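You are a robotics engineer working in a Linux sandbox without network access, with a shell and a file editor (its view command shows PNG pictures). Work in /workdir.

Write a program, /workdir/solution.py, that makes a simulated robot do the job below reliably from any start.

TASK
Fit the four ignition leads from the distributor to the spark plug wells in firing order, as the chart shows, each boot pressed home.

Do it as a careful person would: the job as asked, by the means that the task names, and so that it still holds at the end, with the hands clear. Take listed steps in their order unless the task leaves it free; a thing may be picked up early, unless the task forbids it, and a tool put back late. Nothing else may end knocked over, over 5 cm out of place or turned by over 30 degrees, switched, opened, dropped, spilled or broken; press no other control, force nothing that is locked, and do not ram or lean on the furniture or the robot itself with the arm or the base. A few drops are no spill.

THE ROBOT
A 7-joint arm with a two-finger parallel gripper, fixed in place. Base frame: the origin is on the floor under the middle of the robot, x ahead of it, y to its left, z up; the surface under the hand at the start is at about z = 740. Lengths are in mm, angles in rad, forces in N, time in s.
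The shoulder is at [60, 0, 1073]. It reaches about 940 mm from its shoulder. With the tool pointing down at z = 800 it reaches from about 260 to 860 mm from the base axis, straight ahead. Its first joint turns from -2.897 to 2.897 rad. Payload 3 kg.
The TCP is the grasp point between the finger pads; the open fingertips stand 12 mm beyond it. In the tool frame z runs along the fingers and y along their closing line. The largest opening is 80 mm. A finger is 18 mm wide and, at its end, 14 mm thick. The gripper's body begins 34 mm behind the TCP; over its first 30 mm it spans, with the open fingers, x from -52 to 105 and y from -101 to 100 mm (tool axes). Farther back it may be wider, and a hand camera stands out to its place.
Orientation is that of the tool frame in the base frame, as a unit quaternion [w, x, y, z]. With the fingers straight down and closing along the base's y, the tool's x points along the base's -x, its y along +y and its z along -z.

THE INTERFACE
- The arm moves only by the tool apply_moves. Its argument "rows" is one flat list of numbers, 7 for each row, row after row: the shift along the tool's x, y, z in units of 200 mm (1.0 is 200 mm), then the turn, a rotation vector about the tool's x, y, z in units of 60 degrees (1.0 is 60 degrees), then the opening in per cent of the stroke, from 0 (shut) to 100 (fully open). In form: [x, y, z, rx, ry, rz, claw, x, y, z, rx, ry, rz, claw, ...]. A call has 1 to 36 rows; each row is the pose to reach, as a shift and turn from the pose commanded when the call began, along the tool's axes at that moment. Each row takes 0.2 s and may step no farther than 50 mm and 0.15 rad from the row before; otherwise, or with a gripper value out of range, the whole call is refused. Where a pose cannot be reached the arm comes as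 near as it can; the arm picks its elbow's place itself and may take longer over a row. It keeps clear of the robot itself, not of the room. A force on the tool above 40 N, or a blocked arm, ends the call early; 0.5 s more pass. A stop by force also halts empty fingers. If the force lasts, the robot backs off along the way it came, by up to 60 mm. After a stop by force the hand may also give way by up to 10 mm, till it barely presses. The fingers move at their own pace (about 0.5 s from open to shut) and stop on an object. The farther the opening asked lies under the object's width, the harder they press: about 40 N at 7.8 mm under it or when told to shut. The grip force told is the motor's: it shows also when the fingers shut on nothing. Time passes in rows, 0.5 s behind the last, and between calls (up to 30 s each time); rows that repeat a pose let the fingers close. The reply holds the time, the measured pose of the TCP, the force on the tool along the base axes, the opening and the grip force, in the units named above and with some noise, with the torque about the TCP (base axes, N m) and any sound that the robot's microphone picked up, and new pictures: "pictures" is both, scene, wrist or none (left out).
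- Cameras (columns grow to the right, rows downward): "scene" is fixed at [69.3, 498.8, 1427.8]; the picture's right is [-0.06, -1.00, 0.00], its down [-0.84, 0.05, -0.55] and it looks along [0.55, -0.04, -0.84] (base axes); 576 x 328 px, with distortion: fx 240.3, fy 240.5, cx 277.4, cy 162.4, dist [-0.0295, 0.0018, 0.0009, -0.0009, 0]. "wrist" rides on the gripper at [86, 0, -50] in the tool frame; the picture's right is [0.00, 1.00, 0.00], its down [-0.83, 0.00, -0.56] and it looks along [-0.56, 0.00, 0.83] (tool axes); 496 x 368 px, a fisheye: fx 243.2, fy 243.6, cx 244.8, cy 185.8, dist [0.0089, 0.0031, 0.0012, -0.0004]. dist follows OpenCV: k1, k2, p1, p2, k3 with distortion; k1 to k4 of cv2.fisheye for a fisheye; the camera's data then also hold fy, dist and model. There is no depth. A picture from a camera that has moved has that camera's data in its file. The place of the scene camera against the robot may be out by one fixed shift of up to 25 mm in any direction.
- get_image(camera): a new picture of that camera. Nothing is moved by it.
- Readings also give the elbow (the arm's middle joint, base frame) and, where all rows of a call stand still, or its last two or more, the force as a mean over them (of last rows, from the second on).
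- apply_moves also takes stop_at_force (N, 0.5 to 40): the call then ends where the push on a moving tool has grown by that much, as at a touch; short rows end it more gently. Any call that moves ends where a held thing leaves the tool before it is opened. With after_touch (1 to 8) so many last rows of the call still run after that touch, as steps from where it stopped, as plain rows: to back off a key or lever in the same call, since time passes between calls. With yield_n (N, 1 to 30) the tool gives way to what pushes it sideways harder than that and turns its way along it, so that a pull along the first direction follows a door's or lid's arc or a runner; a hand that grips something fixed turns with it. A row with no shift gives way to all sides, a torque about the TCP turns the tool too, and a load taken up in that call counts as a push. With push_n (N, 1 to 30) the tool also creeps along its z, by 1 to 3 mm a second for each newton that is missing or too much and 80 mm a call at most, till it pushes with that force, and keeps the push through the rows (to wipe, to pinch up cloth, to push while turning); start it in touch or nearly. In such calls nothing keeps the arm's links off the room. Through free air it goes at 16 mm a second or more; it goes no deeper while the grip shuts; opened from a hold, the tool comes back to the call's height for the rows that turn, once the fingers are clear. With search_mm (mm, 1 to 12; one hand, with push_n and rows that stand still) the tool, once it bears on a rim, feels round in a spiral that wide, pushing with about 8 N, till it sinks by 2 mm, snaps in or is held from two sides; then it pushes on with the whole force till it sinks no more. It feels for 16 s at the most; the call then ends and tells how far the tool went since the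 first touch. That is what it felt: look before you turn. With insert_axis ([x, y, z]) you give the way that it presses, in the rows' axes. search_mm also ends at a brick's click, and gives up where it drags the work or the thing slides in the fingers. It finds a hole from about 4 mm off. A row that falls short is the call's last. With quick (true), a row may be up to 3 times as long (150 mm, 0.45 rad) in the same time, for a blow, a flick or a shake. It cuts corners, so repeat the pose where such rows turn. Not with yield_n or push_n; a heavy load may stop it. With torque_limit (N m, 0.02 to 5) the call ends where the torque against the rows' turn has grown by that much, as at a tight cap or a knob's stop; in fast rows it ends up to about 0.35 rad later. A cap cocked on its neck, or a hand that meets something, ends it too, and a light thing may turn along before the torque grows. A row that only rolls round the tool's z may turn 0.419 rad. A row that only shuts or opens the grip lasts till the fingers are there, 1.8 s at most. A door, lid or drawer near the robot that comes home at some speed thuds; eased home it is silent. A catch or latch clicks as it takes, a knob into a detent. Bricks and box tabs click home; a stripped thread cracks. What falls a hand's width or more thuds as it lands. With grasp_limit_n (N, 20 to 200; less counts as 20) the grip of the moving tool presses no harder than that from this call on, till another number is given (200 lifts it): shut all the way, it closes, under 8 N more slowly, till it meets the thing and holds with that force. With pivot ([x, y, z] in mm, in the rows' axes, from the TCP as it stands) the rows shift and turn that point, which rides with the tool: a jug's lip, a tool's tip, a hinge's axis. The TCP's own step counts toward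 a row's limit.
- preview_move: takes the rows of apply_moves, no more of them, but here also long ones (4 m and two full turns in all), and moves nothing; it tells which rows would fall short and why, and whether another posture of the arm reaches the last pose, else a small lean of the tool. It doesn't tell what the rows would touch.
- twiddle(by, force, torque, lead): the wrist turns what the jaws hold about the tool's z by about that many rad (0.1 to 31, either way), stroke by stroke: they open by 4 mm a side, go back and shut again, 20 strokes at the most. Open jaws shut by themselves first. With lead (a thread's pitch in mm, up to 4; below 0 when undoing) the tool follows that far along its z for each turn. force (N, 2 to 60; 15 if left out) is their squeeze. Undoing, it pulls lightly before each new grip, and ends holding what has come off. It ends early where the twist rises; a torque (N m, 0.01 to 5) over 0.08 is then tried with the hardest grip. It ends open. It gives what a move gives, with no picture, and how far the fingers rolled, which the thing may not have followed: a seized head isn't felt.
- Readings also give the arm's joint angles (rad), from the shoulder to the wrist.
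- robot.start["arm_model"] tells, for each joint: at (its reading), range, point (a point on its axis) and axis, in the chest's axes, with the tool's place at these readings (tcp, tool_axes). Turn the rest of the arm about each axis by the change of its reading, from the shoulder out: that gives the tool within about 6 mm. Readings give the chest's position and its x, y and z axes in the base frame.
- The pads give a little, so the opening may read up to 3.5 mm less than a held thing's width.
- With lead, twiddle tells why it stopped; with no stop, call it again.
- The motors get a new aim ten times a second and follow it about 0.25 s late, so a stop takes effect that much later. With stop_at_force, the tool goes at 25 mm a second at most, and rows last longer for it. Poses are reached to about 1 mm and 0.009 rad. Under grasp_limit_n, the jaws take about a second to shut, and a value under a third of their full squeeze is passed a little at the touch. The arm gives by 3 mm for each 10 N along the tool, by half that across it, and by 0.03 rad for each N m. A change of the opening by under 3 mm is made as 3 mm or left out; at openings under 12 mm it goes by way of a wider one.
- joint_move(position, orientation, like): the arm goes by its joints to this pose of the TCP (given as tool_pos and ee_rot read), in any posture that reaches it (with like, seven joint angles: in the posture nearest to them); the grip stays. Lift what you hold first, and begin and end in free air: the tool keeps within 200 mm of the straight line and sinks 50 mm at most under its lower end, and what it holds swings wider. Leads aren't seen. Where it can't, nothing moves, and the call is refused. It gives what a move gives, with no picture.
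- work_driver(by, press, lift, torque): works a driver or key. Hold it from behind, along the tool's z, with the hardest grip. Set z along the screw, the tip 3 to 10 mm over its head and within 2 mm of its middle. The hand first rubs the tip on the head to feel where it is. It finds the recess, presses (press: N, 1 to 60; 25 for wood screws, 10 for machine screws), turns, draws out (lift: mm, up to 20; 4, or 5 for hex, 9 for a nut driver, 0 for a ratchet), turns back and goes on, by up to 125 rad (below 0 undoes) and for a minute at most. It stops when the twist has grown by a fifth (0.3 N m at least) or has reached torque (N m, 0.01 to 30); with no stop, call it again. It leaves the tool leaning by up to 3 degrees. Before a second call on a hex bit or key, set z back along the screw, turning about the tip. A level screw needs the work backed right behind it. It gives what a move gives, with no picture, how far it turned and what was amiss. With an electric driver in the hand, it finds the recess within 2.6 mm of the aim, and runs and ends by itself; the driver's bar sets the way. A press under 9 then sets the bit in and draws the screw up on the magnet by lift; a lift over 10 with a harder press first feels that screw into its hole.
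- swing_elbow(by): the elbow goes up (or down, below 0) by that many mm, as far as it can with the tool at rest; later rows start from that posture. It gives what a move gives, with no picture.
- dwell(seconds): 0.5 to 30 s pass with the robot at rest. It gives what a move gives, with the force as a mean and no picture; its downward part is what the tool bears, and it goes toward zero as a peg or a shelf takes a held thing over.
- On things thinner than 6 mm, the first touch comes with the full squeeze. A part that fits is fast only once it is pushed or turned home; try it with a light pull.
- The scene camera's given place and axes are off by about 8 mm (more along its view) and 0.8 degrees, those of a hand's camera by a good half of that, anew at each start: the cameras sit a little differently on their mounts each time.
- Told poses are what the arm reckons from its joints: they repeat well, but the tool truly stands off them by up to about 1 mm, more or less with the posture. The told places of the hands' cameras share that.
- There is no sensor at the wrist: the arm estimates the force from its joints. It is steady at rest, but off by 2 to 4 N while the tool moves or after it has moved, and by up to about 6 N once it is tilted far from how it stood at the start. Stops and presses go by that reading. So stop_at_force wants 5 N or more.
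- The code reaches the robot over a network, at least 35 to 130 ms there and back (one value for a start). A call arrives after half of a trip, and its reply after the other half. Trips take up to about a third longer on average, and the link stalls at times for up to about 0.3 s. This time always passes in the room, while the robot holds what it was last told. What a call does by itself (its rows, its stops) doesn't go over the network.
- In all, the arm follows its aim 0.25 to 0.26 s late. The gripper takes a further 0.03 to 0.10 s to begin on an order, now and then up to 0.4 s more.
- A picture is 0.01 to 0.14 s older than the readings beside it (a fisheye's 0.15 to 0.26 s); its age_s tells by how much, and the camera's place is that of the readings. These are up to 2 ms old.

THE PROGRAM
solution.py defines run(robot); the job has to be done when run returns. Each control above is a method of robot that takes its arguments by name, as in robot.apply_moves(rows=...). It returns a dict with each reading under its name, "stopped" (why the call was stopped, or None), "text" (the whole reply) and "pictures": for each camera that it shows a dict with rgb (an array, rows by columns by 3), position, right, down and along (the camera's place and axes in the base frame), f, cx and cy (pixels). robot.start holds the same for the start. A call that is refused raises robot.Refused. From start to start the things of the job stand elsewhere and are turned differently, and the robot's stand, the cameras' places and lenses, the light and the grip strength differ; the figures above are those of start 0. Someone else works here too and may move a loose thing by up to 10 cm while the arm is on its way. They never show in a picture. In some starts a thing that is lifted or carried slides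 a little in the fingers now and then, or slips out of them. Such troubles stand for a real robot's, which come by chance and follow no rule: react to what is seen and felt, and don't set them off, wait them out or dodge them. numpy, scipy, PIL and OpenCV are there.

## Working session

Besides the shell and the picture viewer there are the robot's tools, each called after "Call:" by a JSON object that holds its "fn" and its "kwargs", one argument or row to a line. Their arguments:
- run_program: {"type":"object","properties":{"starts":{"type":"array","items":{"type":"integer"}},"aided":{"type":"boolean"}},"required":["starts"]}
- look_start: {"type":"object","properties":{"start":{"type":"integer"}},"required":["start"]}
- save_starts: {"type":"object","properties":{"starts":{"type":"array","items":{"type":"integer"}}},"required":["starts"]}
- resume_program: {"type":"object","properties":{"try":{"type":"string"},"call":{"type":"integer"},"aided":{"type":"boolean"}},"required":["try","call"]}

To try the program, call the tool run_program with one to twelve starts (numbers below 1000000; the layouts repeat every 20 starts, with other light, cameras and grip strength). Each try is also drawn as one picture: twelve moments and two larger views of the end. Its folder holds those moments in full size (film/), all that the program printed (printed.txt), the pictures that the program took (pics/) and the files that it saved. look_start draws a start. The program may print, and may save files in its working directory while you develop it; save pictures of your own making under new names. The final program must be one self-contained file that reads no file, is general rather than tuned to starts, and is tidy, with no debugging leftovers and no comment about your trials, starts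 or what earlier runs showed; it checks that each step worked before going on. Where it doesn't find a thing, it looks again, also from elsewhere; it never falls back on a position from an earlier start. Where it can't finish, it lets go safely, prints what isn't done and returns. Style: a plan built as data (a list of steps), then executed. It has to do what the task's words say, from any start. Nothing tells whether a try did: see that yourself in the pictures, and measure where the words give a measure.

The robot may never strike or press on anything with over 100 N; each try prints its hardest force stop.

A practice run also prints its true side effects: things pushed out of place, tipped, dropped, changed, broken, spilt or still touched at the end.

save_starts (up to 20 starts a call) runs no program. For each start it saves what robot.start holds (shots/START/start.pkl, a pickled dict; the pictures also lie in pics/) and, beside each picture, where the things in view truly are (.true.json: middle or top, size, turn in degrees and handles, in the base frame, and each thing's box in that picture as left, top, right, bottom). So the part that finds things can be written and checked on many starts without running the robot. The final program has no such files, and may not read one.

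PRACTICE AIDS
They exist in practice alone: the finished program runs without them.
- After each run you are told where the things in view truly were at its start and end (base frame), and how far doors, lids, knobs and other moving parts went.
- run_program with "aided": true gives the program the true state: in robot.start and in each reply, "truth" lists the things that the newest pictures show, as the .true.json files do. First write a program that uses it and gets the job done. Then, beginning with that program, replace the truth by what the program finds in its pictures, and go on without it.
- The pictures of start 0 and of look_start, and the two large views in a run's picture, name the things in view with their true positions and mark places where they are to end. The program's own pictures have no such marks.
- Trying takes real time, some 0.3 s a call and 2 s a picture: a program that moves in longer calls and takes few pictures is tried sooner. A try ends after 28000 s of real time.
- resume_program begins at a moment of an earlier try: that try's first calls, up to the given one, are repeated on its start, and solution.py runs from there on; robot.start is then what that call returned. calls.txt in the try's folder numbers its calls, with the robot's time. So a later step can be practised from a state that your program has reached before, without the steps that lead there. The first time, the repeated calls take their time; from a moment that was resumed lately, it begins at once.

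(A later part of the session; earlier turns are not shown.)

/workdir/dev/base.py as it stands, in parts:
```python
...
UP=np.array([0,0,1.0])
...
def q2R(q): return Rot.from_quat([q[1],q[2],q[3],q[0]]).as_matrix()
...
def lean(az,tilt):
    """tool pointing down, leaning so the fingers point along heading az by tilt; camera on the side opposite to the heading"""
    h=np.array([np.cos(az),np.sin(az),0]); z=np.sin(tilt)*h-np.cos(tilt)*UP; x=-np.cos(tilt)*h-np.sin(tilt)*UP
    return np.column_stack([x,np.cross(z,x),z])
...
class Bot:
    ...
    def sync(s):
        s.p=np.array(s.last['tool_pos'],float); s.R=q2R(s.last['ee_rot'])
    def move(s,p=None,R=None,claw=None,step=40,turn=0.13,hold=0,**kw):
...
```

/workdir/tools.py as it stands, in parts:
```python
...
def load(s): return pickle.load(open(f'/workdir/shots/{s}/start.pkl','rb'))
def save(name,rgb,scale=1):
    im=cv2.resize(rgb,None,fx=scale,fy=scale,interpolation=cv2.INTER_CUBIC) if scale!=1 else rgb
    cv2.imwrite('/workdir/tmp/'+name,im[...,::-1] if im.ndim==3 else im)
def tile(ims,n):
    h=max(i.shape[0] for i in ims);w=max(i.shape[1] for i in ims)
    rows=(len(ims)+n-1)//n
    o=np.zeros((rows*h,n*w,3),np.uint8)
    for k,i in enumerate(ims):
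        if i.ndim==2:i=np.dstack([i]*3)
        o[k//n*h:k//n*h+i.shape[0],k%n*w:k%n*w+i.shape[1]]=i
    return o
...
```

```bash
cd /workdir; R=$(ls -d runs/* | tail -1); grep -E "^(TR|heard|stopped|\{)" $R/printed.txt | cut -c1-900;  grep -E "^move" $R/printed.txt | cut -c1-170 | head -16; python3 -c "
from tools import *
L=pickle.load(open('$R/log.pkl','rb'))
save('a.png',tile([d['rgb'] for d in L if d['cam']=='wrist'],4),1)
save('b.png',tile([d['rgb'][100:328,180:440] for d in L if d['cam']=='scene' and d['tag'] in('hang','low','in','out','end')],5),1.5)
"
```

```text
TR lift tcp [-310.  -89.  856.] [('spar', -313, -103, 850.0, 90), ('dist', -263, -113, 750.0, 77), ('igni', 156, -30, 789.0, 843.0)]
TR mid tcp [-230.  -60.  980.] [('igni', -290, 37, 960.0, 1011.0), ('spar', -227, -62, 965.0, 41), ('dist', -259, 26, 819.0, 18)]
{'stopped': None, 'text': "would fall short: row 3 (row 3: the arm would meet the robot's body; short by 622.0 mm and 0.0 rad; no clear posture reaches the last pose from here)", 'would fall short': "row 3 (row 3: the arm would meet the robot's body; short by 622.0 mm and 0.0 rad; no clear posture reaches the last pose from here)", 'truth': [{'name': 'ignition lead', 'centre': [193.0, 645.0, 744.0], 'corners': [[126.0, 590.0, 748.0], [262.0, 653.0, 743.0], [246.0, 690.0, 743.0], [108.0, 632.0, 749.0]], 'top_z': 749.0}, {'name': 'spark plug boot', 'centre': [80.0, 620.0, 749.0], 'size': [19.0, 19.0, 62.0], 'yaw': -66.0, 'tilt': 90, 'foot_top_z': [740.0, 759.0]}, {'name': 'distributor boot', 'centre': [105.0, 581.0, 748.0], 'size': [16.0, 16.0, 49.0], 'yaw': -67.0, 'tilt': 90, 'foot_top_z': [740.0, 756.0]}, {'name': 'ignition lead', 'centre': [172.0, 595.0, 962.0], 'corners': [[145.0, 499.
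TR hang tcp [-230.  -60.  980.] [('igni', -208, 3, 1036.0, 1103.0), ('spar', -235, -55, 965.0, 1), ('dist', -213, -1, 908.0, 13)]
TR low tcp [-230.  -60.  875.] [('igni', -203, 2, 930.0, 997.0), ('spar', -234, -54, 861.0, 1), ('dist', -203, -2, 801.0, 12)]
TR over tcp [-118.   -5.  870.] [('igni', -114, 52, 934.0, 1000.0), ('spar', -122, 0, 855.0, 1), ('dist', -158, 33, 824.0, 34)]
heard: snap
TR in tcp [-118.   -5.  828.] [('igni', -110, 25, 919.0, 990.0), ('spar', -123, 0, 813.0, 0), ('dist', -157, 30, 822.0, 36)]
TR out tcp [-74. -50. 892.] [('igni', -110, 25, 919.0, 990.0), ('spar', -123, 0, 813.0, 0), ('dist', -157, 30, 822.0, 36)]
TR end tcp [-123.  -67. 1024.] [('igni', -110, 25, 919.0, 990.0), ('spar', -123, 0, 813.0, 0), ('dist', -157, 30, 822.0, 36)]
TR lift tcp [ 322. -122.  856.] [('igni', 392, -56, 797.0, 850.0), ('spar', 313, -133, 850.0, 91), ('dist', 356, -160, 750.0, 77)]
TR mid tcp [  41. -120.  980.] [('igni', 134, -65, 977.0, 1023.0), ('spar', 38, -123, 965.0, 41), ('dist', 105, -97, 851.0, 27)]
{'stopped': None, 'text': 'would fall short: row 2, 3 (row 2: joint 4, 7 at its end (1 is at the shoulder); short by 2.0 mm and 0.785 rad; no clear posture reaches the last pose from here)', 'would fall short': 'row 2, 3 (row 2: joint 4, 7 at its end (1 is at the shoulder); short by 2.0 mm and 0.785 rad; no clear posture reaches the last pose from here)', 'truth': [{'name': 'ignition lead', 'centre': [193.0, 645.0, 744.0], 'corners': [[126.0, 590.0, 748.0], [262.0, 653.0, 743.0], [246.0, 690.0, 743.0], [108.0, 632.0, 749.0]], 'top_z': 749.0}, {'name': 'spark plug boot', 'centre': [80.0, 620.0, 749.0], 'size': [19.0, 19.0, 62.0], 'yaw': -66.0, 'tilt': 90, 'foot_top_z': [740.0, 759.0]}, {'name': 'distributor boot', 'centre': [105.0, 581.0, 748.0], 'size': [16.0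, 16.0, 49.0], 'yaw': -67.0, 'tilt': 90, 'foot_top_z': [740.0, 756.0]}, {'name': 'ignition lead', 'centre': [290.0, 460.0, 919.0], 
TR hang tcp [  41. -120.  980.] [('igni', 105, -140, 1038.0, 1104.0), ('spar', 46, -115, 966.0, 1), ('dist', 100, -134, 909.0, 13)]
TR low tcp [  42. -120.  928.] [('igni', 99, -141, 990.0, 1058.0), ('spar', 46, -115, 914.0, 1), ('dist', 90, -138, 865.0, 15)]
TR over tcp [  41. -120.  929.] [('igni', 100, -142, 988.0, 1055.0), ('spar', 45, -114, 914.0, 1), ('dist', 92, -140, 861.0, 14)]
TR in tcp [  41. -120.  929.] [('igni', 100, -142, 988.0, 1055.0), ('spar', 45, -114, 914.0, 1), ('dist', 92, -140, 861.0, 14)]
TR out tcp [  41. -120.  929.] [('igni', 210, -164, 753.0, 764.0), ('spar', 107, -119, 751.0, 79), ('dist', 104, -146, 748.0, 89)]
TR end tcp [  41.  -67. 1024.] [('igni', 210, -164, 753.0, 764.0), ('spar', 107, -119, 751.0, 79), ('dist', 104, -146, 748.0, 89)]
TR lift tcp [-367.    5.  856.] [('igni', -314, 85, 797.0, 850.0), ('spar', -371, -8, 850.0, 90), ('dist', -324, -23, 750.0, 76)]
TR mid tcp [ -41. -120.  980.] [('igni', -137, -29, 962.0, 1014.0), ('spar', -38, -122, 965.0, 41), ('dist', -169, -9, 812.0, 14)]
{'stopped': None, 'text': "would fall short: row 2, 3 (row 2: the arm would meet the robot's body; short by 0.0 mm and 0.384 rad; no clear posture reaches the last pose from here)", 'would fall short': "row 2, 3 (row 2: the arm would meet the robot's body; short by 0.0 mm and 0.384 rad; no clear posture reaches the last pose from here)", 'truth': [{'name': 'ignition lead', 'centre': [236.0, 440.0, 964.0], 'corners': [[236.0, 323.0, 989.0], [236.0, 323.0, 989.0], [247.0, 490.0, 976.0], [236.0, 485.0, 1001.0]], 'top_z': 1015.0}, {'name': 'spark plug boot', 'centre': [236.0, 304.0, 965.0], 'size': [19.0, 19.0, 62.0], 'yaw':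 -1.0, 'tilt': 41, 'foot_top_z': [936.0, 995.0]}, {'name': 'distributor boot', 'centre': [223.0, 476.0, 814.0], 'size': [16.0, 16.0, 49.0], 'yaw': 64.0, 'tilt': 16, 'foot_top_z': [788.0, 840.0]}, {'name': 'ignition lead', 'centre': [290.0, 460.0, 919.0], 'corners': [[263.
TR hang tcp [ -41. -120.  980.] [('igni', -13, -59, 1037.0, 1104.0), ('spar', -45, -115, 966.0, 1), ('dist', -15, -66, 909.0, 12)]
TR low tcp [ -41. -120.  875.] [('igni', -12, -60, 931.0, 998.0), ('spar', -45, -115, 861.0, 1), ('dist', -12, -64, 802.0, 12)]
TR over tcp [-36.  -5. 870.] [('igni', -7, 30, 942.0, 1010.0), ('spar', -40, 0, 855.0, 1), ('dist', -9, -12, 832.0, 30)]
stopped in row 9: the force on the tool changed by as much as was asked; the commanded pose now lies on the row's line, as far along as the tool got
stopped in row 12: the force on the tool changed by as much as was asked; the commanded pose now lies on the row's line, as far along as the tool got
TR in tcp [-37.  -4. 853.] [('igni', -20, 41, 931.0, 999.0), ('spar', -41, 0, 839.0, 2), ('dist', -10, -7, 831.0, 37)]
TR out tcp [  9. -49. 929.] [('igni', -17, 45, 929.0, 997.0), ('spar', -41, 3, 834.0, 6), ('dist', -8, -6, 831.0, 36)]
TR end tcp [ -41.  -67. 1024.] [('igni', -17, 45, 929.0, 997.0), ('spar', -41, 3, 834.0, 6), ('dist', -8, -6, 831.0, 36)]
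move [  68.  520. 1020.] err [-1.1  0.   0.6] 0.007 None F [-1.1, -0.4, 1.1] w 33.9 0.0 q [0.742, 0.119, 0.742, 2.073, 0.22, 1.197, 0.866] t 3.4
move [ 68. 520. 856.] err [-0.6  0.3  0. ] 0.004 None F [-0.2, 0.4, 0.3] w 33.9 0.2 q [0.761, 0.702, 0.651, 1.89, 0.25, 1.278, 0.74] t 5.0
move [ 68. 520. 768.] err [-0.1 -0.1 -0.4] 0.004 None F [-0.6, -1.8, 0.0] w 33.9 0.0 q [0.824, 0.883, 0.576, 1.836, 0.188, 1.161, 0.703] t 6.3
move [ 68. 520. 756.] err [ 0.  -0.1  0.4] 0.002 None F [-0.7, -1.6, -0.2] w 33.9 0.0 q [0.833, 0.908, 0.565, 1.826, 0.182, 1.147, 0.7] t 7.5
move [ 68. 520. 756.] err [ 0.1 -0.1  0.4] 0.002 None F [-0.6, -1.1, -0.2] w 11.3 40.7 q [0.833, 0.908, 0.565, 1.826, 0.182, 1.147, 0.7] t 9.0
move [ 68. 520. 856.] err [-0.7 -0.3  0.1] 0.002 None F [0.1, -0.8, -0.7] w 11.3 40.2 q [0.764, 0.696, 0.646, 1.894, 0.253, 1.276, 0.738] t 10.2
move [145. 484. 980.] err [-0.   0.2  0.3] 0.005 None F [-0.7, -1.2, -0.5] w 11.3 40.8 q [0.611, -0.063, 0.785, 2.375, 0.054, 0.813, -0.211] t 13.8
move [145. 484. 980.] err [-0.4 -0.3 -0.2] 0.003 None F [0.2, 0.7, -0.2] w 11.3 40.8 q [1.115, -0.089, 0.454, 2.532, 1.803, 0.033, -1.778] t 17.0
move [145. 484. 875.] err [-0.  -0.4  0.6] 0.003 None F [-0.2, 0.0, -0.8] w 11.3 39.6 q [1.176, 0.204, 0.257, 2.372, 2.721, 0.127, -2.866] t 19.0
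move [263. 443. 870.] err [-0.1 -0.5  0. ] 0.002 None F [0.2, 1.0, -1.1] w 15.6 40.5 q [0.913, 0.182, 0.271, 2.459, 2.159, 0.255, -2.512] t 21.7
move [263. 443. 862.] err [-0.1  0.  -0.1] 0.003 None F [0.4, 1.0, -0.2] w 17.9 40.1 q [0.918, 0.206, 0.258, 2.449, 2.196, 0.26, -2.557] t 23.1
move [263. 443. 832.] err [0.4 0.5 6.2] 0.007 None F [-0.6, -0.3, 15.0] w 17.9 40.1 q [0.937, 0.274, 0.22, 2.423, 2.293, 0.297, -2.684] t 26.8
move [263. 443. 820.] err [-0.   0.2  7.2] 0.015 None F [-2.2, -1.9, 34.3] w 17.9 39.8 q [0.951, 0.302, 0.197, 2.414, 2.342, 0.319, -2.744] t 31.1
move [263. 444. 828.] err [0. 0. 0.] 0.003 None F [-0.9, 0.1, 0.5] w 28.9 0.1 q [0.951, 0.3, 0.195, 2.417, 2.344, 0.321, -2.744] t 33.2
move [263. 379. 904.] err [ -0.5   0.9 -12.2] 0.022 None F [-0.3, 0.4, 0.3] w 28.9 0.0 q [0.89, -0.024, 0.236, 2.667, 2.03, 0.312, -2.4] t 35.0
move [ 262.  380. 1012.] err [ 0.9 -0.9  0.4] 0.005 None F [-1.2, -0.7, -1.4] w 28.9 0.1 q [0.876, -0.419, 0.246, 2.789, 1.3, 0.382, -1.59] t 36.6
```

View /workdir/tmp/a.png

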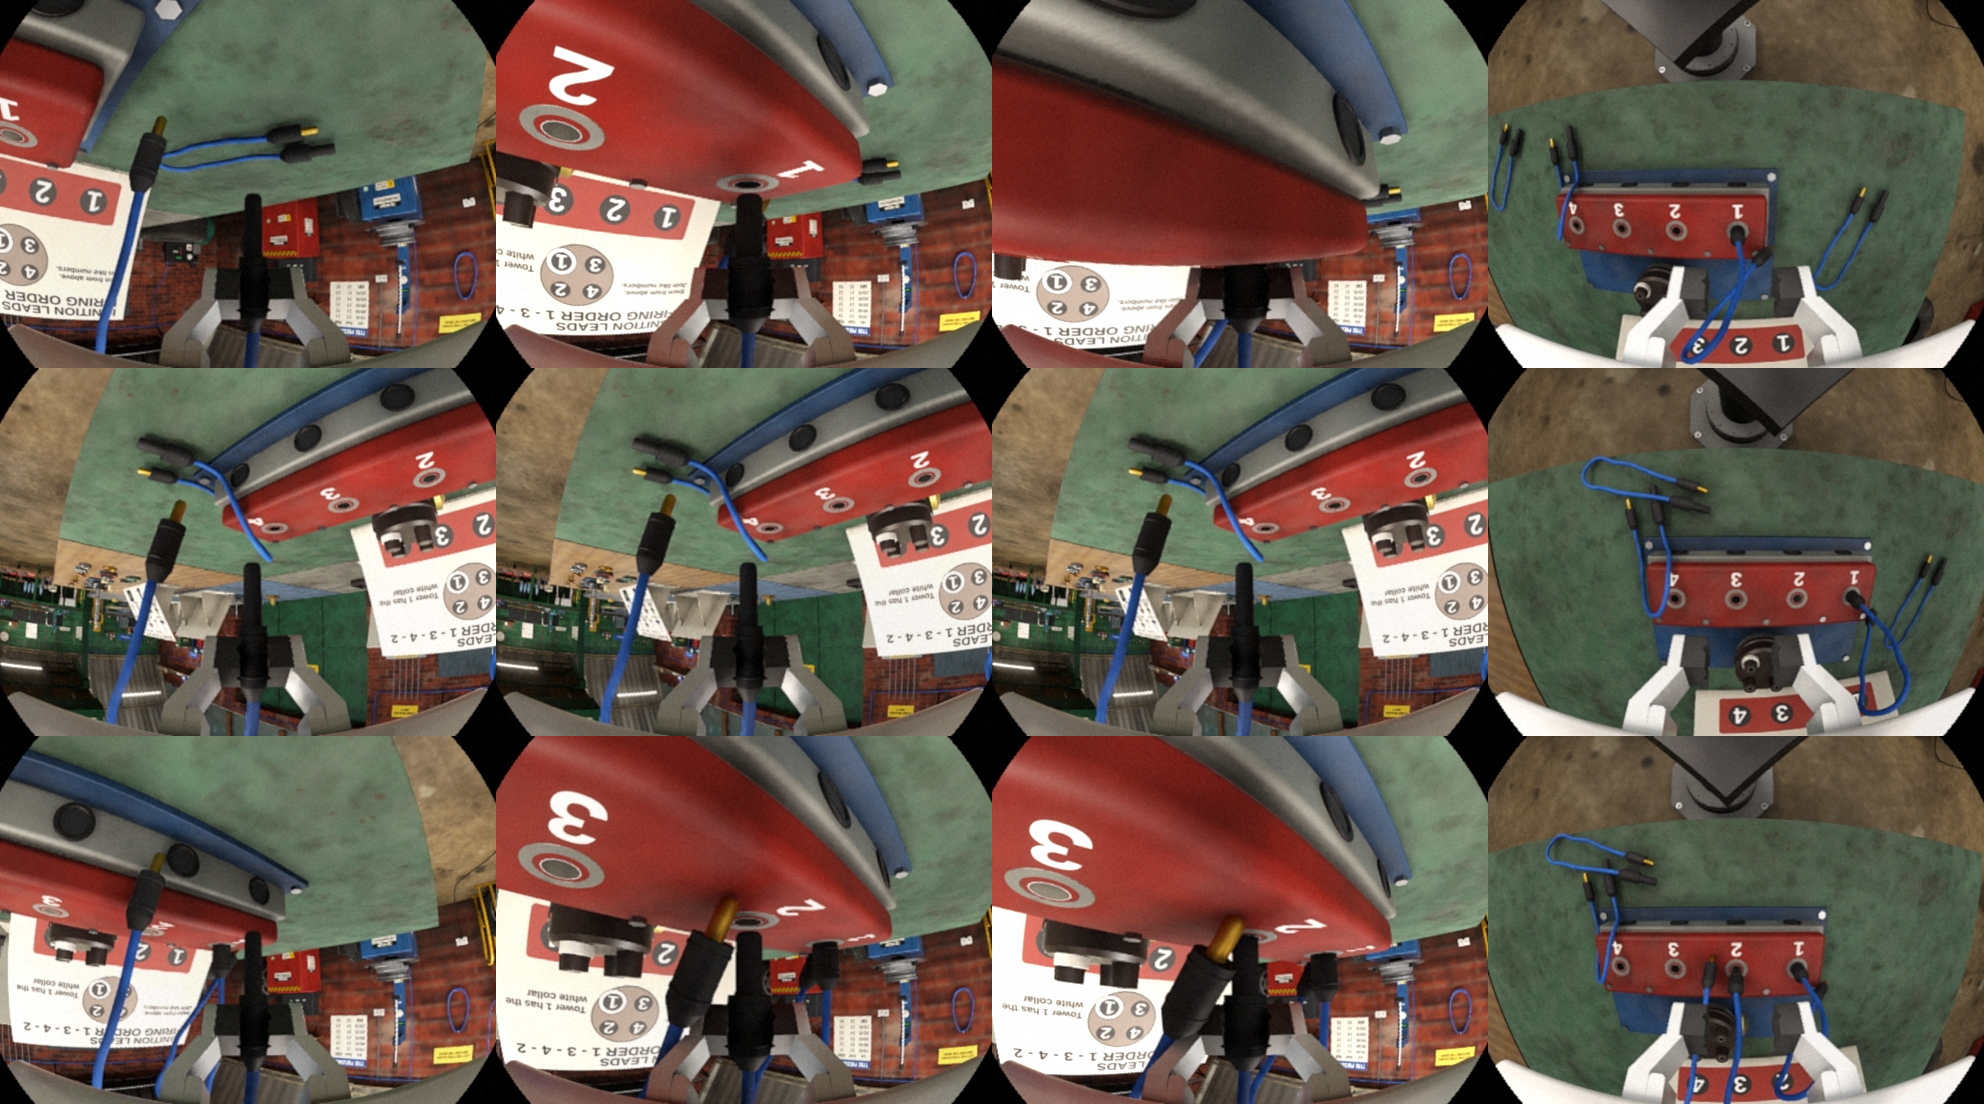

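View /workdir/tmp/b.png

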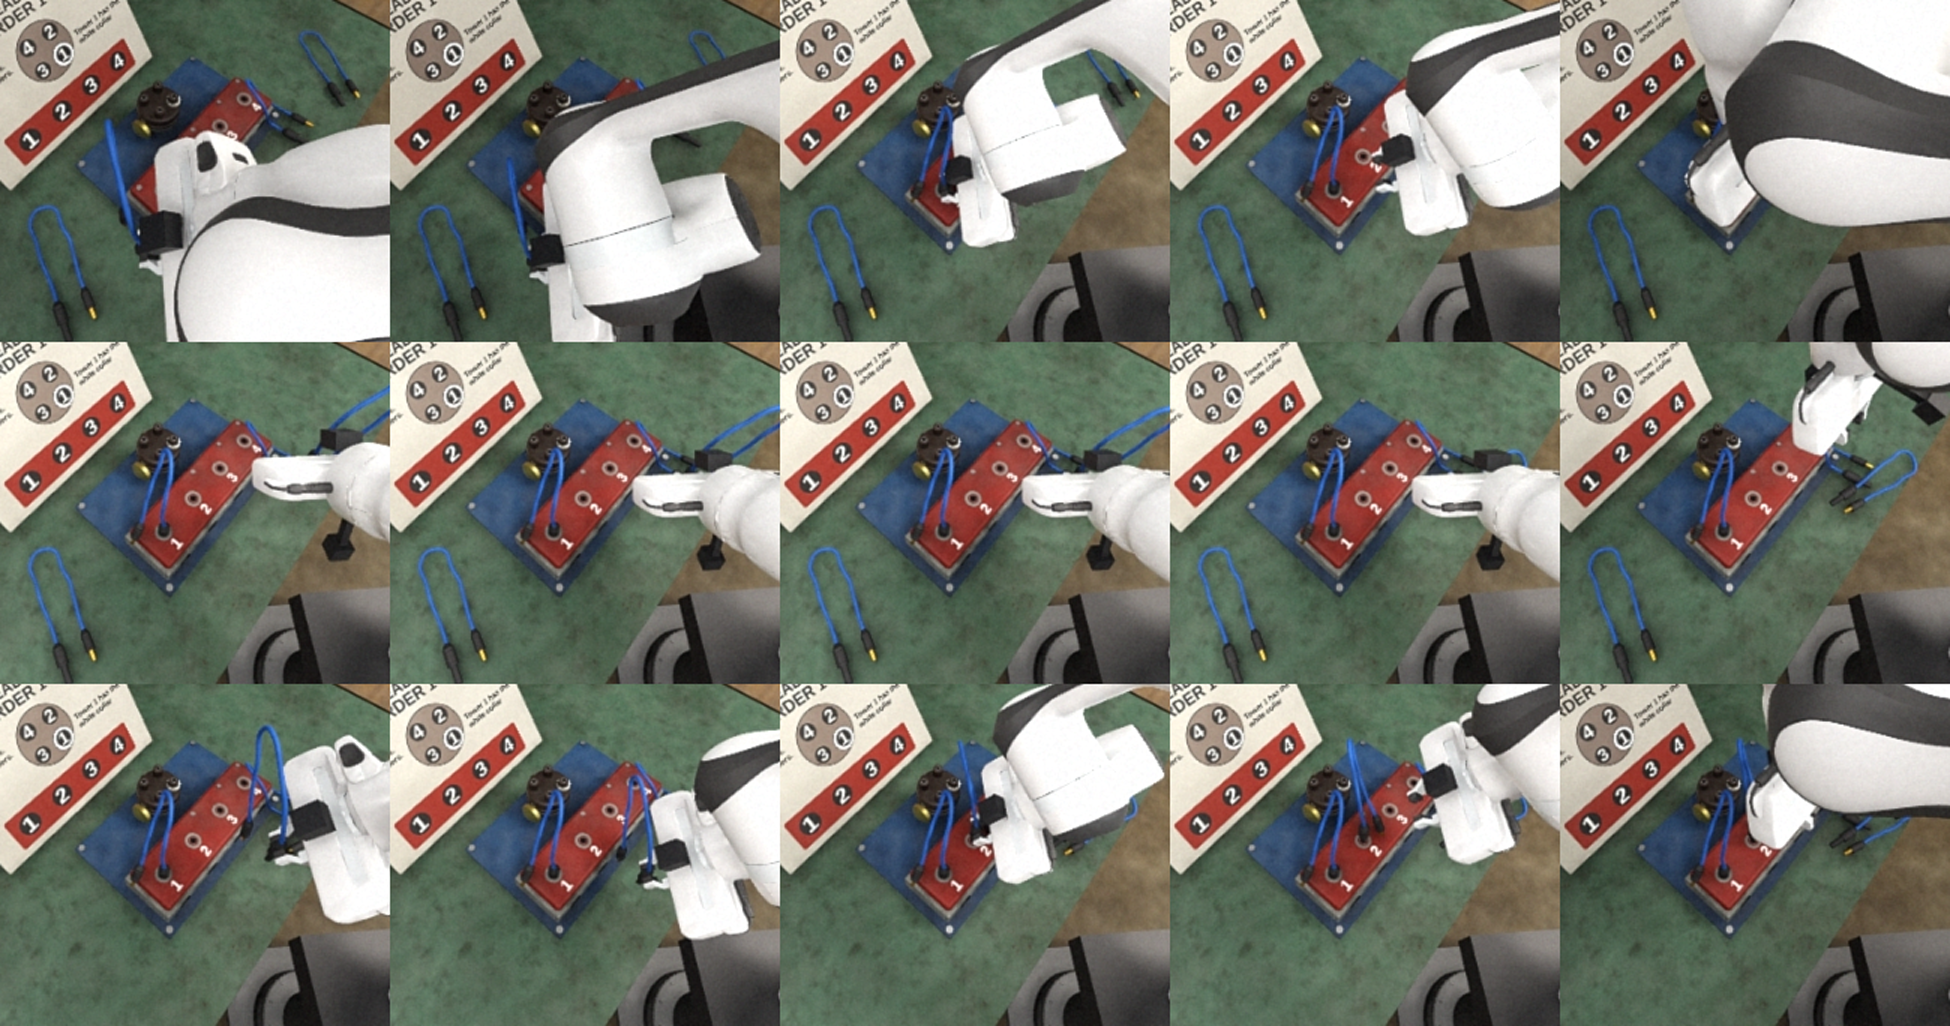

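```bash
cd /workdir && R=runs/005_start0; grep -E "^move" $R/printed.txt | sed 's/the force on the tool.*tool got//' | cut -c1-190 | tail -36; tail -22 $R/calls.txt; grep -E "fell|short" $R/printed.txt | cut -c1-300 | grep -v truth | head -5
```

```text
move [ 262.  380. 1012.] err [ 0.9 -0.9  0.4] 0.005 None F [-1.2, -0.7, -1.4] w 28.9 0.1 q [0.876, -0.419, 0.246, 2.789, 1.3, 0.382, -1.59] t 36.6
move [ 215.  403. 1024.] err [ 1.5 -0.4  0.8] 0.002 None F [-0.5, -0.7, 1.0] w 28.9 0.1 q [0.34, -0.14, 0.787, 2.264, 0.213, 1.319, 0.234] t 39.7
move [ 491.   49. 1020.] err [ 0.3 -0.1 -1.1] 0.005 None F [-1.1, 0.2, -0.7] w 33.9 0.0 q [-0.117, -0.073, 0.232, 2.246, 0.003, 1.318, -0.049] t 43.7
move [491.  49. 856.] err [-0.5  0.2 -1.3] 0.01 None F [0.1, 0.0, 0.7] w 33.9 0.1 q [-0.099, 0.55, 0.241, 1.929, -0.113, 1.564, 0.063] t 45.5
move [491.  49. 768.] err [-1.2 -0.6 -1. ] 0.008 None F [0.2, 0.3, 0.6] w 33.9 0.0 q [-0.079, 0.731, 0.209, 1.892, -0.147, 1.419, 0.079] t 47.5
move [491.  49. 756.] err [-0.6 -0.7 -0.1] 0.005 None F [-0.1, 0.3, 2.6] w 33.9 0.0 q [-0.077, 0.756, 0.206, 1.883, -0.15, 1.398, 0.08] t 48.7
move [491.  49. 756.] err [-0.4 -0.5 -0.3] 0.007 None F [-0.7, 0.7, 3.5] w 11.3 39.9 q [-0.077, 0.754, 0.206, 1.887, -0.15, 1.393, 0.08] t 50.1
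move [491.  49. 856.] err [-0.6 -0.6 -0.3] 0.006 None F [-1.4, -0.7, -1.1] w 11.3 40.2 q [-0.091, 0.541, 0.229, 1.937, -0.108, 1.555, 0.056] t 51.4
move [294. 250. 980.] err [ 0.3 -1.  -0.2] 0.01 None F [0.0, -0.4, -1.1] w 11.3 40.0 q [0.257, -0.604, 0.602, 2.82, 0.44, 0.885, 0.483] t 54.9
move [294. 250. 980.] err [ 0.4 -0.9  0. ] 0.005 None F [-0.5, -1.7, -0.1] w 11.3 40.1 q [0.778, -0.648, 0.169, 3.033, -1.009, 0.529, 1.78] t 58.8
move [294. 250. 875.] err [ 0.7 -1.  53.3] 0.006 None F [-0.3, -1.0, -0.1] w 11.3 40.1 q [0.487, -0.473, 0.424, 3.009, -1.26, 0.361, 2.077] t 60.4
move [372. 335. 870.] err [-77.3 -84.8  59.1] 0.005 None F [0.6, -2.3, -0.1] w 11.3 40.0 q [0.489, -0.469, 0.426, 3.005, -1.26, 0.363, 2.079] t 61.6
move [372. 335. 862.] err [-77.2 -84.8  67.1] 0.005 None F [0.6, -2.3, -0.2] w 11.3 40.2 q [0.489, -0.469, 0.426, 3.005, -1.26, 0.363, 2.079] t 62.6
move [372. 335. 832.] err [-77.2 -84.8  97.1] 0.005 None F [0.6, -2.1, -0.1] w 11.3 39.6 q [0.489, -0.469, 0.426, 3.005, -1.26, 0.363, 2.079] t 63.6
move [372. 335. 820.] err [-77.2 -84.8 108.1] 0.005 None F [0.5, -2.2, -0.2] w 11.3 40.1 q [0.489, -0.469, 0.426, 3.005, -1.26, 0.363, 2.079] t 64.4
move [295. 250. 929.] err [0. 0. 0.] 0.0 None F [0.6, -2.2, 0.2] w 28.5 0.1 q [0.489, -0.469, 0.426, 3.005, -1.26, 0.363, 2.079] t 66.2
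move [ 230.  250. 1005.] err [ 64.3   0.  -76.6] 0.0 None F [0.7, -2.3, 0.3] w 28.5 0.2 q [0.489, -0.469, 0.426, 3.005, -1.26, 0.363, 2.079] t 67.0
move [ 295.  250. 1049.] err [ 0.4 -0.1 -0.6] 0.005 None F [0.3, -1.5, 0.9] w 28.5 0.1 q [0.93, -0.826, 0.073, 2.978, -0.803, 0.742, 1.534] t 68.4
move [ 331.  287. 1024.] err [ 0.7  0.8 -0.3] 0.003 None F [-0.6, 0.2, 0.5] w 28.5 0.1 q [1.395, -0.225, -0.564, 2.365, -0.096, 1.319, 0.117] t 71.4
move [  94.  626. 1020.] err [-1.1  0.8 -0.3] 0.007 None F [-0.1, -0.1, 0.0] w 33.5 0.0 q [1.658, 0.41, -0.267, 1.634, 0.407, 1.34, 0.843] t 74.6
move [ 94. 626. 856.] err [-0.6 -0.6 -0.4] 0.003 None F [0.7, -0.8, 0.5] w 33.5 0.0 q [1.415, 0.857, -0.131, 1.393, 0.73, 1.578, 0.62] t 76.3
move [ 94. 626. 768.] err [-0.5 -0.4 -0.7] 0.004 None F [-1.0, -0.8, 0.5] w 33.5 0.0 q [1.415, 1.035, -0.127, 1.307, 0.752, 1.506, 0.562] t 77.6
move [ 94. 626. 756.] err [-0.7  0.2 -0.1] 0.001 None F [-0.8, -0.3, 1.6] w 33.5 0.1 q [1.414, 1.059, -0.122, 1.293, 0.75, 1.494, 0.559] t 78.9
move [ 94. 626. 756.] err [-0.4 -0.8 -0.1] 0.003 None F [-0.9, -1.0, 0.9] w 11.3 40.5 q [1.415, 1.054, -0.124, 1.3, 0.75, 1.489, 0.557] t 80.3
move [ 94. 626. 856.] err [-0.6 -0.5 -0.5] 0.002 None F [-1.1, -0.2, 0.6] w 11.3 39.9 q [1.428, 0.86, -0.147, 1.388, 0.737, 1.583, 0.616] t 81.5
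move [236. 308. 980.] err [-0.3 -0.   0. ] 0.004 None F [0.3, -1.1, -0.9] w 11.3 39.3 q [1.384, -0.492, -0.354, 2.793, -0.227, 0.829, -0.347] t 85.3
move [236. 308. 980.] err [ 0.1 -0.  -0.4] 0.011 None F [-1.6, -0.4, -0.6] w 11.3 40.1 q [0.764, -0.635, 0.351, 3.014, 1.463, 0.487, -1.726] t 90.0
move [236. 308. 875.] err [-0.2  0.1 -0.7] 0.005 None F [-1.1, 0.2, -0.3] w 11.3 40.1 q [0.667, -0.171, 0.41, 2.889, 2.119, 0.438, -2.52] t 92.0
move [321. 385. 870.] err [-0.2 -0.1 -0.7] 0.005 None F [-1.3, 0.4, 0.0] w 15.2 40.6 q [0.609, 0.131, 0.37, 2.552, 1.925, 0.356, -2.457] t 94.5
move [321. 385. 862.] err [-0.  -0.1 -0.6] 0.005 None F [0.4, 0.5, -0.4] w 17.9 40.4 q [0.611, 0.157, 0.365, 2.541, 1.96, 0.356, -2.503] t 95.9
move [321. 385. 832.] err [ 1.8  1.  22.9] 0.014 stopped in row 9:  F [-4.4, -4.4, 13.6] w 17.9 39.9 q [0.613, 0.182, 0.358, 2.527, 1.995, 0.356, -2.557] t 98.5
move [321. 385. 820.] err [ 0.6  1.3 32.1] 0.002 stopped in row 12:  F [1.1, 2.6, 3.7] w 17.9 40.3 q [0.616, 0.187, 0.36, 2.524, 1.995, 0.347, -2.543] t 101.6
move [321. 387. 853.] err [-1.  -0.9 -0.5] 0.007 None F [0.2, 1.9, 2.3] w 28.9 0.1 q [0.614, 0.185, 0.36, 2.529, 1.986, 0.353, -2.534] t 103.4
move [321. 323. 929.] err [-0.9 -1.8 -0.8] 0.008 None F [-1.3, 0.4, -0.5] w 28.9 0.1 q [0.552, -0.211, 0.319, 2.779, 1.602, 0.489, -2.145] t 105.2
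move [ 321.  323. 1049.] err [-0.4 -1.3 -0.4] 0.012 None F [-0.4, 0.2, -1.2] w 28.9 0.0 q [0.499, -0.569, 0.295, 2.787, 1.136, 0.703, -1.618] t 106.8
move [ 273.  345. 1024.] err [-0.3 -0.8  0.4] 0.008 None F [-0.2, 0.3, 0.0] w 28.9 0.0 q [-0.005, -0.283, 0.944, 2.33, 0.271, 1.354, -0.012] t 109.9
69 85.5 s get_image
70 85.6 s preview_move
71 90.0 s apply_moves
72 90.1 s get_image
73 92.0 s apply_moves
74 92.1 s get_image
75 92.2 s get_image
76 94.5 s apply_moves
77 94.7 s get_image
78 95.9 s apply_moves
79 96.0 s get_image
80 98.5 s apply_moves
81 101.6 s apply_moves
82 101.8 s get_image
83 101.9 s get_image
84 103.4 s apply_moves
85 105.2 s apply_moves
86 105.4 s get_image
87 106.8 s apply_moves
88 109.9 s apply_moves
89 110.1 s get_image
90 110.2 s get_image
{'stopped': None, 'text': "would fall short: row 3 (row 3: the arm would meet the robot's body; short by 622.0 mm and 0.0 rad; no clear posture reaches the last pose from here)", 'would fall short': "row 3 (row 3: the arm would meet the robot's body; short by 622.0 mm and 0.0 rad; no clear posture r
{'stopped': None, 'text': 'would fall short: row 2, 3 (row 2: joint 4, 7 at its end (1 is at the shoulder); short by 2.0 mm and 0.785 rad; no clear posture reaches the last pose from here)', 'would fall short': 'row 2, 3 (row 2: joint 4, 7 at its end (1 is at the shoulder); short by 2.0 mm and 0.785
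out of reach, approached as far as the arm can: row 4 (row 4: the arm would meet the robot's body; short by 19.0 mm and 0.0 rad)
out of reach, approached as far as the arm can: row 1 (row 1: the arm would meet the robot's body; short by 13.0 mm and 0.0 rad)
out of reach, approached as far as the arm can: row 1 (row 1: the arm would meet the robot's body; short by 15.0 mm and 0.0 rad)
```

```bash
cd /workdir && sed -n 15,22p runs/005_start0/calls.txt; cat > dev/e5.py <<'E'
def run(robot):
    b=Bot(robot); D=np.radians
    az=D(30); d=-np.array([np.cos(az),np.sin(az),0]); o=np.array([55,512,749.5])+3*d
    R=lean(az,D(-50)); g=o-18*d; g[2]=756.9; ot=R.T@(o-g); dt=R.T@d; tip=ot+28*dt
    T=np.array([263,450.8,809.5])
    def show(tag):
        r=b.last; p=np.array(r['tool_pos'])+q2R(r['ee_rot'])@tip
        print('TR',tag,'tip',np.round(p-T,1),r['contact_force'],r['gripper_width'],r['t'],{k:v for k,v in r.items() if k not in('text','pictures','truth','t','tool_pos','ee_rot','contact_force','moment','gripper_width','finger_force','joint angles','elbow','chest position','chest axes',"joints allow a turn about the tool's z of")},r['text'].split('\n')[12:])
    for off,tl in[((0,0),40),((1.5,0),40),((0,-2.5),40),((3.5,0),40),((0,0),46),((0,0),32)]:
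        R2=lean(D(90),D(tl)); P=T+[*off,0]
        b.move(P+[0,0,6]-R2@tip,R2,step=10,hold=1); b.sync(); b.move(P+[0,0,4]-R2@tip,R2,hold=1); show(f'hover {off} {tl}')
        b.move(P+[0,0,-12]-R2@tip,R2,step=2,stop_at_force=12); show('in')
        b.move(b.p+[0,0,18],step=5); b.sync()
    R2=lean(D(90),D(40)); P=T+[3,-2,0]
    b.move(P+[0,0,3]-R2@tip,R2,hold=1); show('hover')
    b.last=robot.apply_moves(rows=[0,0,0,0,0,0,0]*5,push_n=28,search_mm=6,insert_axis=[float(x) for x in R2.T@-UP]); show('search')
    b.last=robot.apply_moves(rows=[0,0,0,0,0,0,0]*10,push_n=28,insert_axis=[float(x) for x in R2.T@-UP]); show('push')
    b.sync()
    b.move(b.p+[0,0,1],hold=3); show('up');b.move(b.p+[0,0,1],hold=3); show('up')
    R3=Rot.from_rotvec([0,0,-0.3]).as_matrix()@b.R
    b.move(b.p+b.R@ot-R3@ot,R3,turn=0.03,torque_limit=0.5); show('twist'); print('TR',b.last['moment'])
    b.move(claw=36,hold=2); show('open')
    b.move(b.p-b.R[:,2]*30); show('out')
E
cat dev/base.py dev/e5.py > solution.py
```

```text
15 19.2 s get_image
16 21.7 s apply_moves
17 21.8 s get_image
18 23.1 s apply_moves
19 23.2 s get_image
20 26.8 s apply_moves
21 31.1 s apply_moves
22 31.2 s get_image
```

Call:
{"fn": "resume_program", "kwargs": {
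  "try": "005_start0",
  "call": 16,
  "aided": true
}}

```text
start 0: the program ran to its end; ended at 85 s after 32 calls; force stops 0; side effects: none; picture: runs/006_start0/film.png
truly, at the start (base frame, mm): ignition lead middle [193.0, 645.0, 744.0]; spark plug boot middle [80.0, 620.0, 749.0], turned -66.0 degrees; distributor boot middle [105.0, 581.0, 748.0], turned -67.0 degrees; ignition lead middle [165.0, 548.0, 744.0]; spark plug boot middle [55.0, 512.0, 749.0], turned -60.0 degrees; distributor boot middle [83.0, 475.0, 748.0], turned -60.0 degrees; ignition lead middle [439.0, 231.0, 789.0]; spark plug boot middle [376.0, 167.0, 750.0], turned -38.0 degrees; distributor boot middle [416.0, 143.0, 748.0], turned -38.0 degrees; ignition lead middle [591.0, 43.0, 744.0]; spark plug boot middle [476.0, 47.0, 749.0], turned -81.0 degrees; distributor boot middle [490.0, 3.0, 748.0], turned -81.0 degrees
truly, at the end (base frame, mm): ignition lead middle [193.0, 645.0, 744.0]; spark plug boot middle [80.0, 620.0, 749.0], turned -66.0 degrees; distributor boot middle [105.0, 581.0, 748.0], turned -67.0 degrees; ignition lead middle [299.0, 481.0, 927.0]; spark plug boot middle [263.0, 454.0, 833.0], turned -11.0 degrees; distributor boot middle [263.0, 502.0, 822.0], turned -4.0 degrees; ignition lead middle [591.0, 43.0, 744.0]; spark plug boot middle [476.0, 47.0, 749.0], turned -81.0 degrees; distributor boot middle [490.0, 3.0, 748.0], turned -81.0 degrees; firing order chart middle [516.0, 662.0, 873.0], turned -43.0 degrees
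ool went since the first touch': [-3.8, 8.1, -7.1], 'stopped in row 5': 'it sank and bears again, or is held from two sides; the commanded pose is now the measured one'} ['chest position: [-0.0, 0.0, 1072.9]', 'chest axes: [[1.0, 0.0, 0.0], [0.0, 1.0, 0.0001], [0.0, -0.0001, 1.0]]', 'stopped in row 5: it sank and bears again, or is held from two sides; the commanded pose is now the measured one']
TR push tip [-0.2  7.7 -7.6] [-1.9, -6.8, 24.9] 17.6 76.8 {'stopped': None, 'mean force': [-2.42, -6.38, 24.12]} ['chest axes: [[1.0, 0.0, 0.0003], [0.0, 1.0, 0.0006], [-0.0003, -0.0006, 1.0]]']
move [262. 449. 848.] err [ 0.1 -0.2 -1.3] 0.003 None F [-2.1, -8.5, 22.8] w 17.6 40.6 q [0.937, 0.251, 0.216, 2.433, 2.302, 0.33, -2.71] t 78.3
TR up tip [-0.3  7.5 -7.9] [-2.1, -8.5, 22.8] 17.6 78.3 {'stopped': None, 'mean force': [-2.06, -7.3, 24.07]} ['chest axes: [[1.0, 0.0, 0.0003], [0.0, 1.0, 0.0006], [-0.0003, -0.0006, 1.0]]']
move [262. 449. 850.] err [ 0.2 -0.4 -2.4] 0.003 None F [-2.0, -8.5, 20.3] w 17.6 40.4 q [0.937, 0.251, 0.218, 2.433, 2.302, 0.328, -2.709] t 79.7
TR up tip [-0.2  7.3 -8. ] [-2.0, -8.5, 20.3] 17.6 79.7 {'stopped': None, 'mean force': [-2.05, -8.46, 20.35]} ['chest axes: [[1.0, 0.0, 0.0002], [0.0, 1.0, 0.0006], [-0.0002, -0.0006, 1.0]]']
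move [260. 449. 850.] err [ 1.3 -1.  -3.3] 0.015 None F [-0.1, -9.8, 16.9] w 17.6 40.1 q [1.265, 0.262, -0.091, 2.391, 2.869, 0.258, -2.953] t 82.6
TR twist tip [ 1.8  6.1 -9. ] [-0.1, -9.8, 16.9] 17.6 82.6 {'stopped': None} []
TR [0.37, -0.2, 0.05]
move [260. 449. 850.] err [ 1.3 -0.1 -3.1] 0.017 None F [-0.7, 0.2, -0.4] w 28.5 0.1 q [1.271, 0.262, -0.094, 2.389, 2.876, 0.255, -2.958] t 84.5
TR open tip [ 1.9  6.9 -8.8] [-0.7, 0.2, -0.4] 28.5 84.5 {'stopped': None, 'mean force': [-0.65, -0.14, -0.31]} ['chest axes: [[1.0, 0.0, 0.0], [0.0, 1.0, 0.0], [0.0, 0.0, 1.0]]']
move [254. 430. 872.] err [ 0.2  1.9 -9.8] 0.017 None F [1.3, -0.5, -0.1] w 28.5 0.0 q [1.26, 0.185, -0.082, 2.45, 2.834, 0.229, -2.927] t 85.3
t: 85.3
tool_pos: [254.0, 431.9, 861.8]
ee_rot: [0.29, -0.564, 0.745, 0.206]
contact_force: [1.3, -0.5, -0.1]
moment: [0.18, 0.26, 0.29]
gripper_width: 28.5
finger_force: 0.0
joint angles: [1.26, 0.185, -0.082, 2.45, 2.834, 0.229, -2.927]
elbow: [109.0, 130.0, 1368.9]
joints allow a turn about the tool's z of: [4.887, -1.396]
chest position: [-0.1, 0.1, 1073.0]
chest axes: [[1.0, 0.0, 0.0], [0.0, 1.0, 0.0], [0.0, 0.0, 1.0]]
TR out tip [ -5.7 -10.8   6.5] [1.3, -0.5, -0.1] 28.5 85.3 {'stopped': None} []
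```

```bash
cd /workdir; R=$(ls -d runs/* | tail -1); grep -E "^(TR)" $R/printed.txt | sed 's/the force on the tool changed[^"]*tool got//g' | cut -c1-500
```

```text
TR hover (0, 0) 40 tip [0.9 0.7 3.6] [0.8, 0.9, -0.1] 17.9 23.8 {'stopped': None} []
TR in tip [  0.3   1.1 -10.2] [-0.9, 0.2, 4.4] 17.9 26.0 {'stopped': None} []
TR hover (1.5, 0) 40 tip [ 1.4 -0.2  3.4] [0.3, 0.6, -0.8] 17.9 29.5 {'stopped': None} []
TR in tip [ 0.6  0.3 -1.9] [-1.2, -0.3, 1.6] 17.9 31.4 {'stopped': "stopped in row 6: ", 'stopped in row 6': ""} ["stopped in row 6: "]
TR hover (0, -2.5) 40 tip [ 0.1 -2.7  4.2] [-0.5, 1.0, 0.6] 17.9 34.8 {'stopped': None} []
TR in tip [ 0.  -3.   0.3] [-1.2, 0.2, 0.9] 17.9 36.6 {'stopped': "stopped in row 6: ", 'stopped in row 6': ""} ["stopped in row 6: "]
TR hover (3.5, 0) 40 tip [3.6 0.2 3.9] [-0.2, 0.3, 0.1] 17.9 40.3 {'stopped': None} []
TR in tip [ 3.7 -0.1  0.4] [-0.9, -0.1, 0.9] 17.9 42.1 {'stopped': "stopped in row 6: ", 'stopped in row 6': ""} ["stopped in row 6: "]
TR hover (0, 0) 46 tip [0.1 0.5 4. ] [0.8, 0.5, 0.2] 17.9 46.0 {'stopped': None} []
TR in tip [ 0.   1.5 -6.8] [-0.3, 2.2, 1.3] 17.9 48.5 {'stopped': "stopped in row 8: ", 'stopped in row 8': ""} ["stopped in row 8: "]
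TR hover (0, 0) 32 tip [ 0.2 -0.2  3.6] [-0.3, -0.3, -1.3] 17.9 52.2 {'stopped': None} []
TR in tip [ 0.2  0.4 -5.1] [-0.6, 1.2, 1.5] 17.9 54.1 {'stopped': "stopped in row 7: ", 'stopped in row 7': ""} ["stopped in row 7: "]
TR hover tip [ 3.  -1.   2.9] [-0.1, 0.0, -0.6] 17.9 56.8 {'stopped': None} []
TR search tip [-0.3  7.9 -6.4] [-0.6, -0.7, 0.4] 17.6 74.2 {'stopped': 'stopped in row 5: it sank and bears again, or is held from two sides; the commanded pose is now the measured one', 'mean force': [0.15, 0.29, 8.12], 'the tool went since the first touch': [-3.8, 8.1, -7.1], 'stopped in row 5': 'it sank and bears again, or is held from two sides; the commanded pose is now the measured one'} ['chest position: [-0.0, 0.0, 1072.9]', 'chest axes: [[1.0, 0.0, 0.0], [0.0, 1.0, 0.0001], [0.0, -0.000
TR push tip [-0.2  7.7 -7.6] [-1.9, -6.8, 24.9] 17.6 76.8 {'stopped': None, 'mean force': [-2.42, -6.38, 24.12]} ['chest axes: [[1.0, 0.0, 0.0003], [0.0, 1.0, 0.0006], [-0.0003, -0.0006, 1.0]]']
TR up tip [-0.3  7.5 -7.9] [-2.1, -8.5, 22.8] 17.6 78.3 {'stopped': None, 'mean force': [-2.06, -7.3, 24.07]} ['chest axes: [[1.0, 0.0, 0.0003], [0.0, 1.0, 0.0006], [-0.0003, -0.0006, 1.0]]']
TR up tip [-0.2  7.3 -8. ] [-2.0, -8.5, 20.3] 17.6 79.7 {'stopped': None, 'mean force': [-2.05, -8.46, 20.35]} ['chest axes: [[1.0, 0.0, 0.0002], [0.0, 1.0, 0.0006], [-0.0002, -0.0006, 1.0]]']
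TR twist tip [ 1.8  6.1 -9. ] [-0.1, -9.8, 16.9] 17.6 82.6 {'stopped': None} []
TR [0.37, -0.2, 0.05]
TR open tip [ 1.9  6.9 -8.8] [-0.7, 0.2, -0.4] 28.5 84.5 {'stopped': None, 'mean force': [-0.65, -0.14, -0.31]} ['chest axes: [[1.0, 0.0, 0.0], [0.0, 1.0, 0.0], [0.0, 0.0, 1.0]]']
TR out tip [ -5.7 -10.8   6.5] [1.3, -0.5, -0.1] 28.5 85.3 {'stopped': None} []
```

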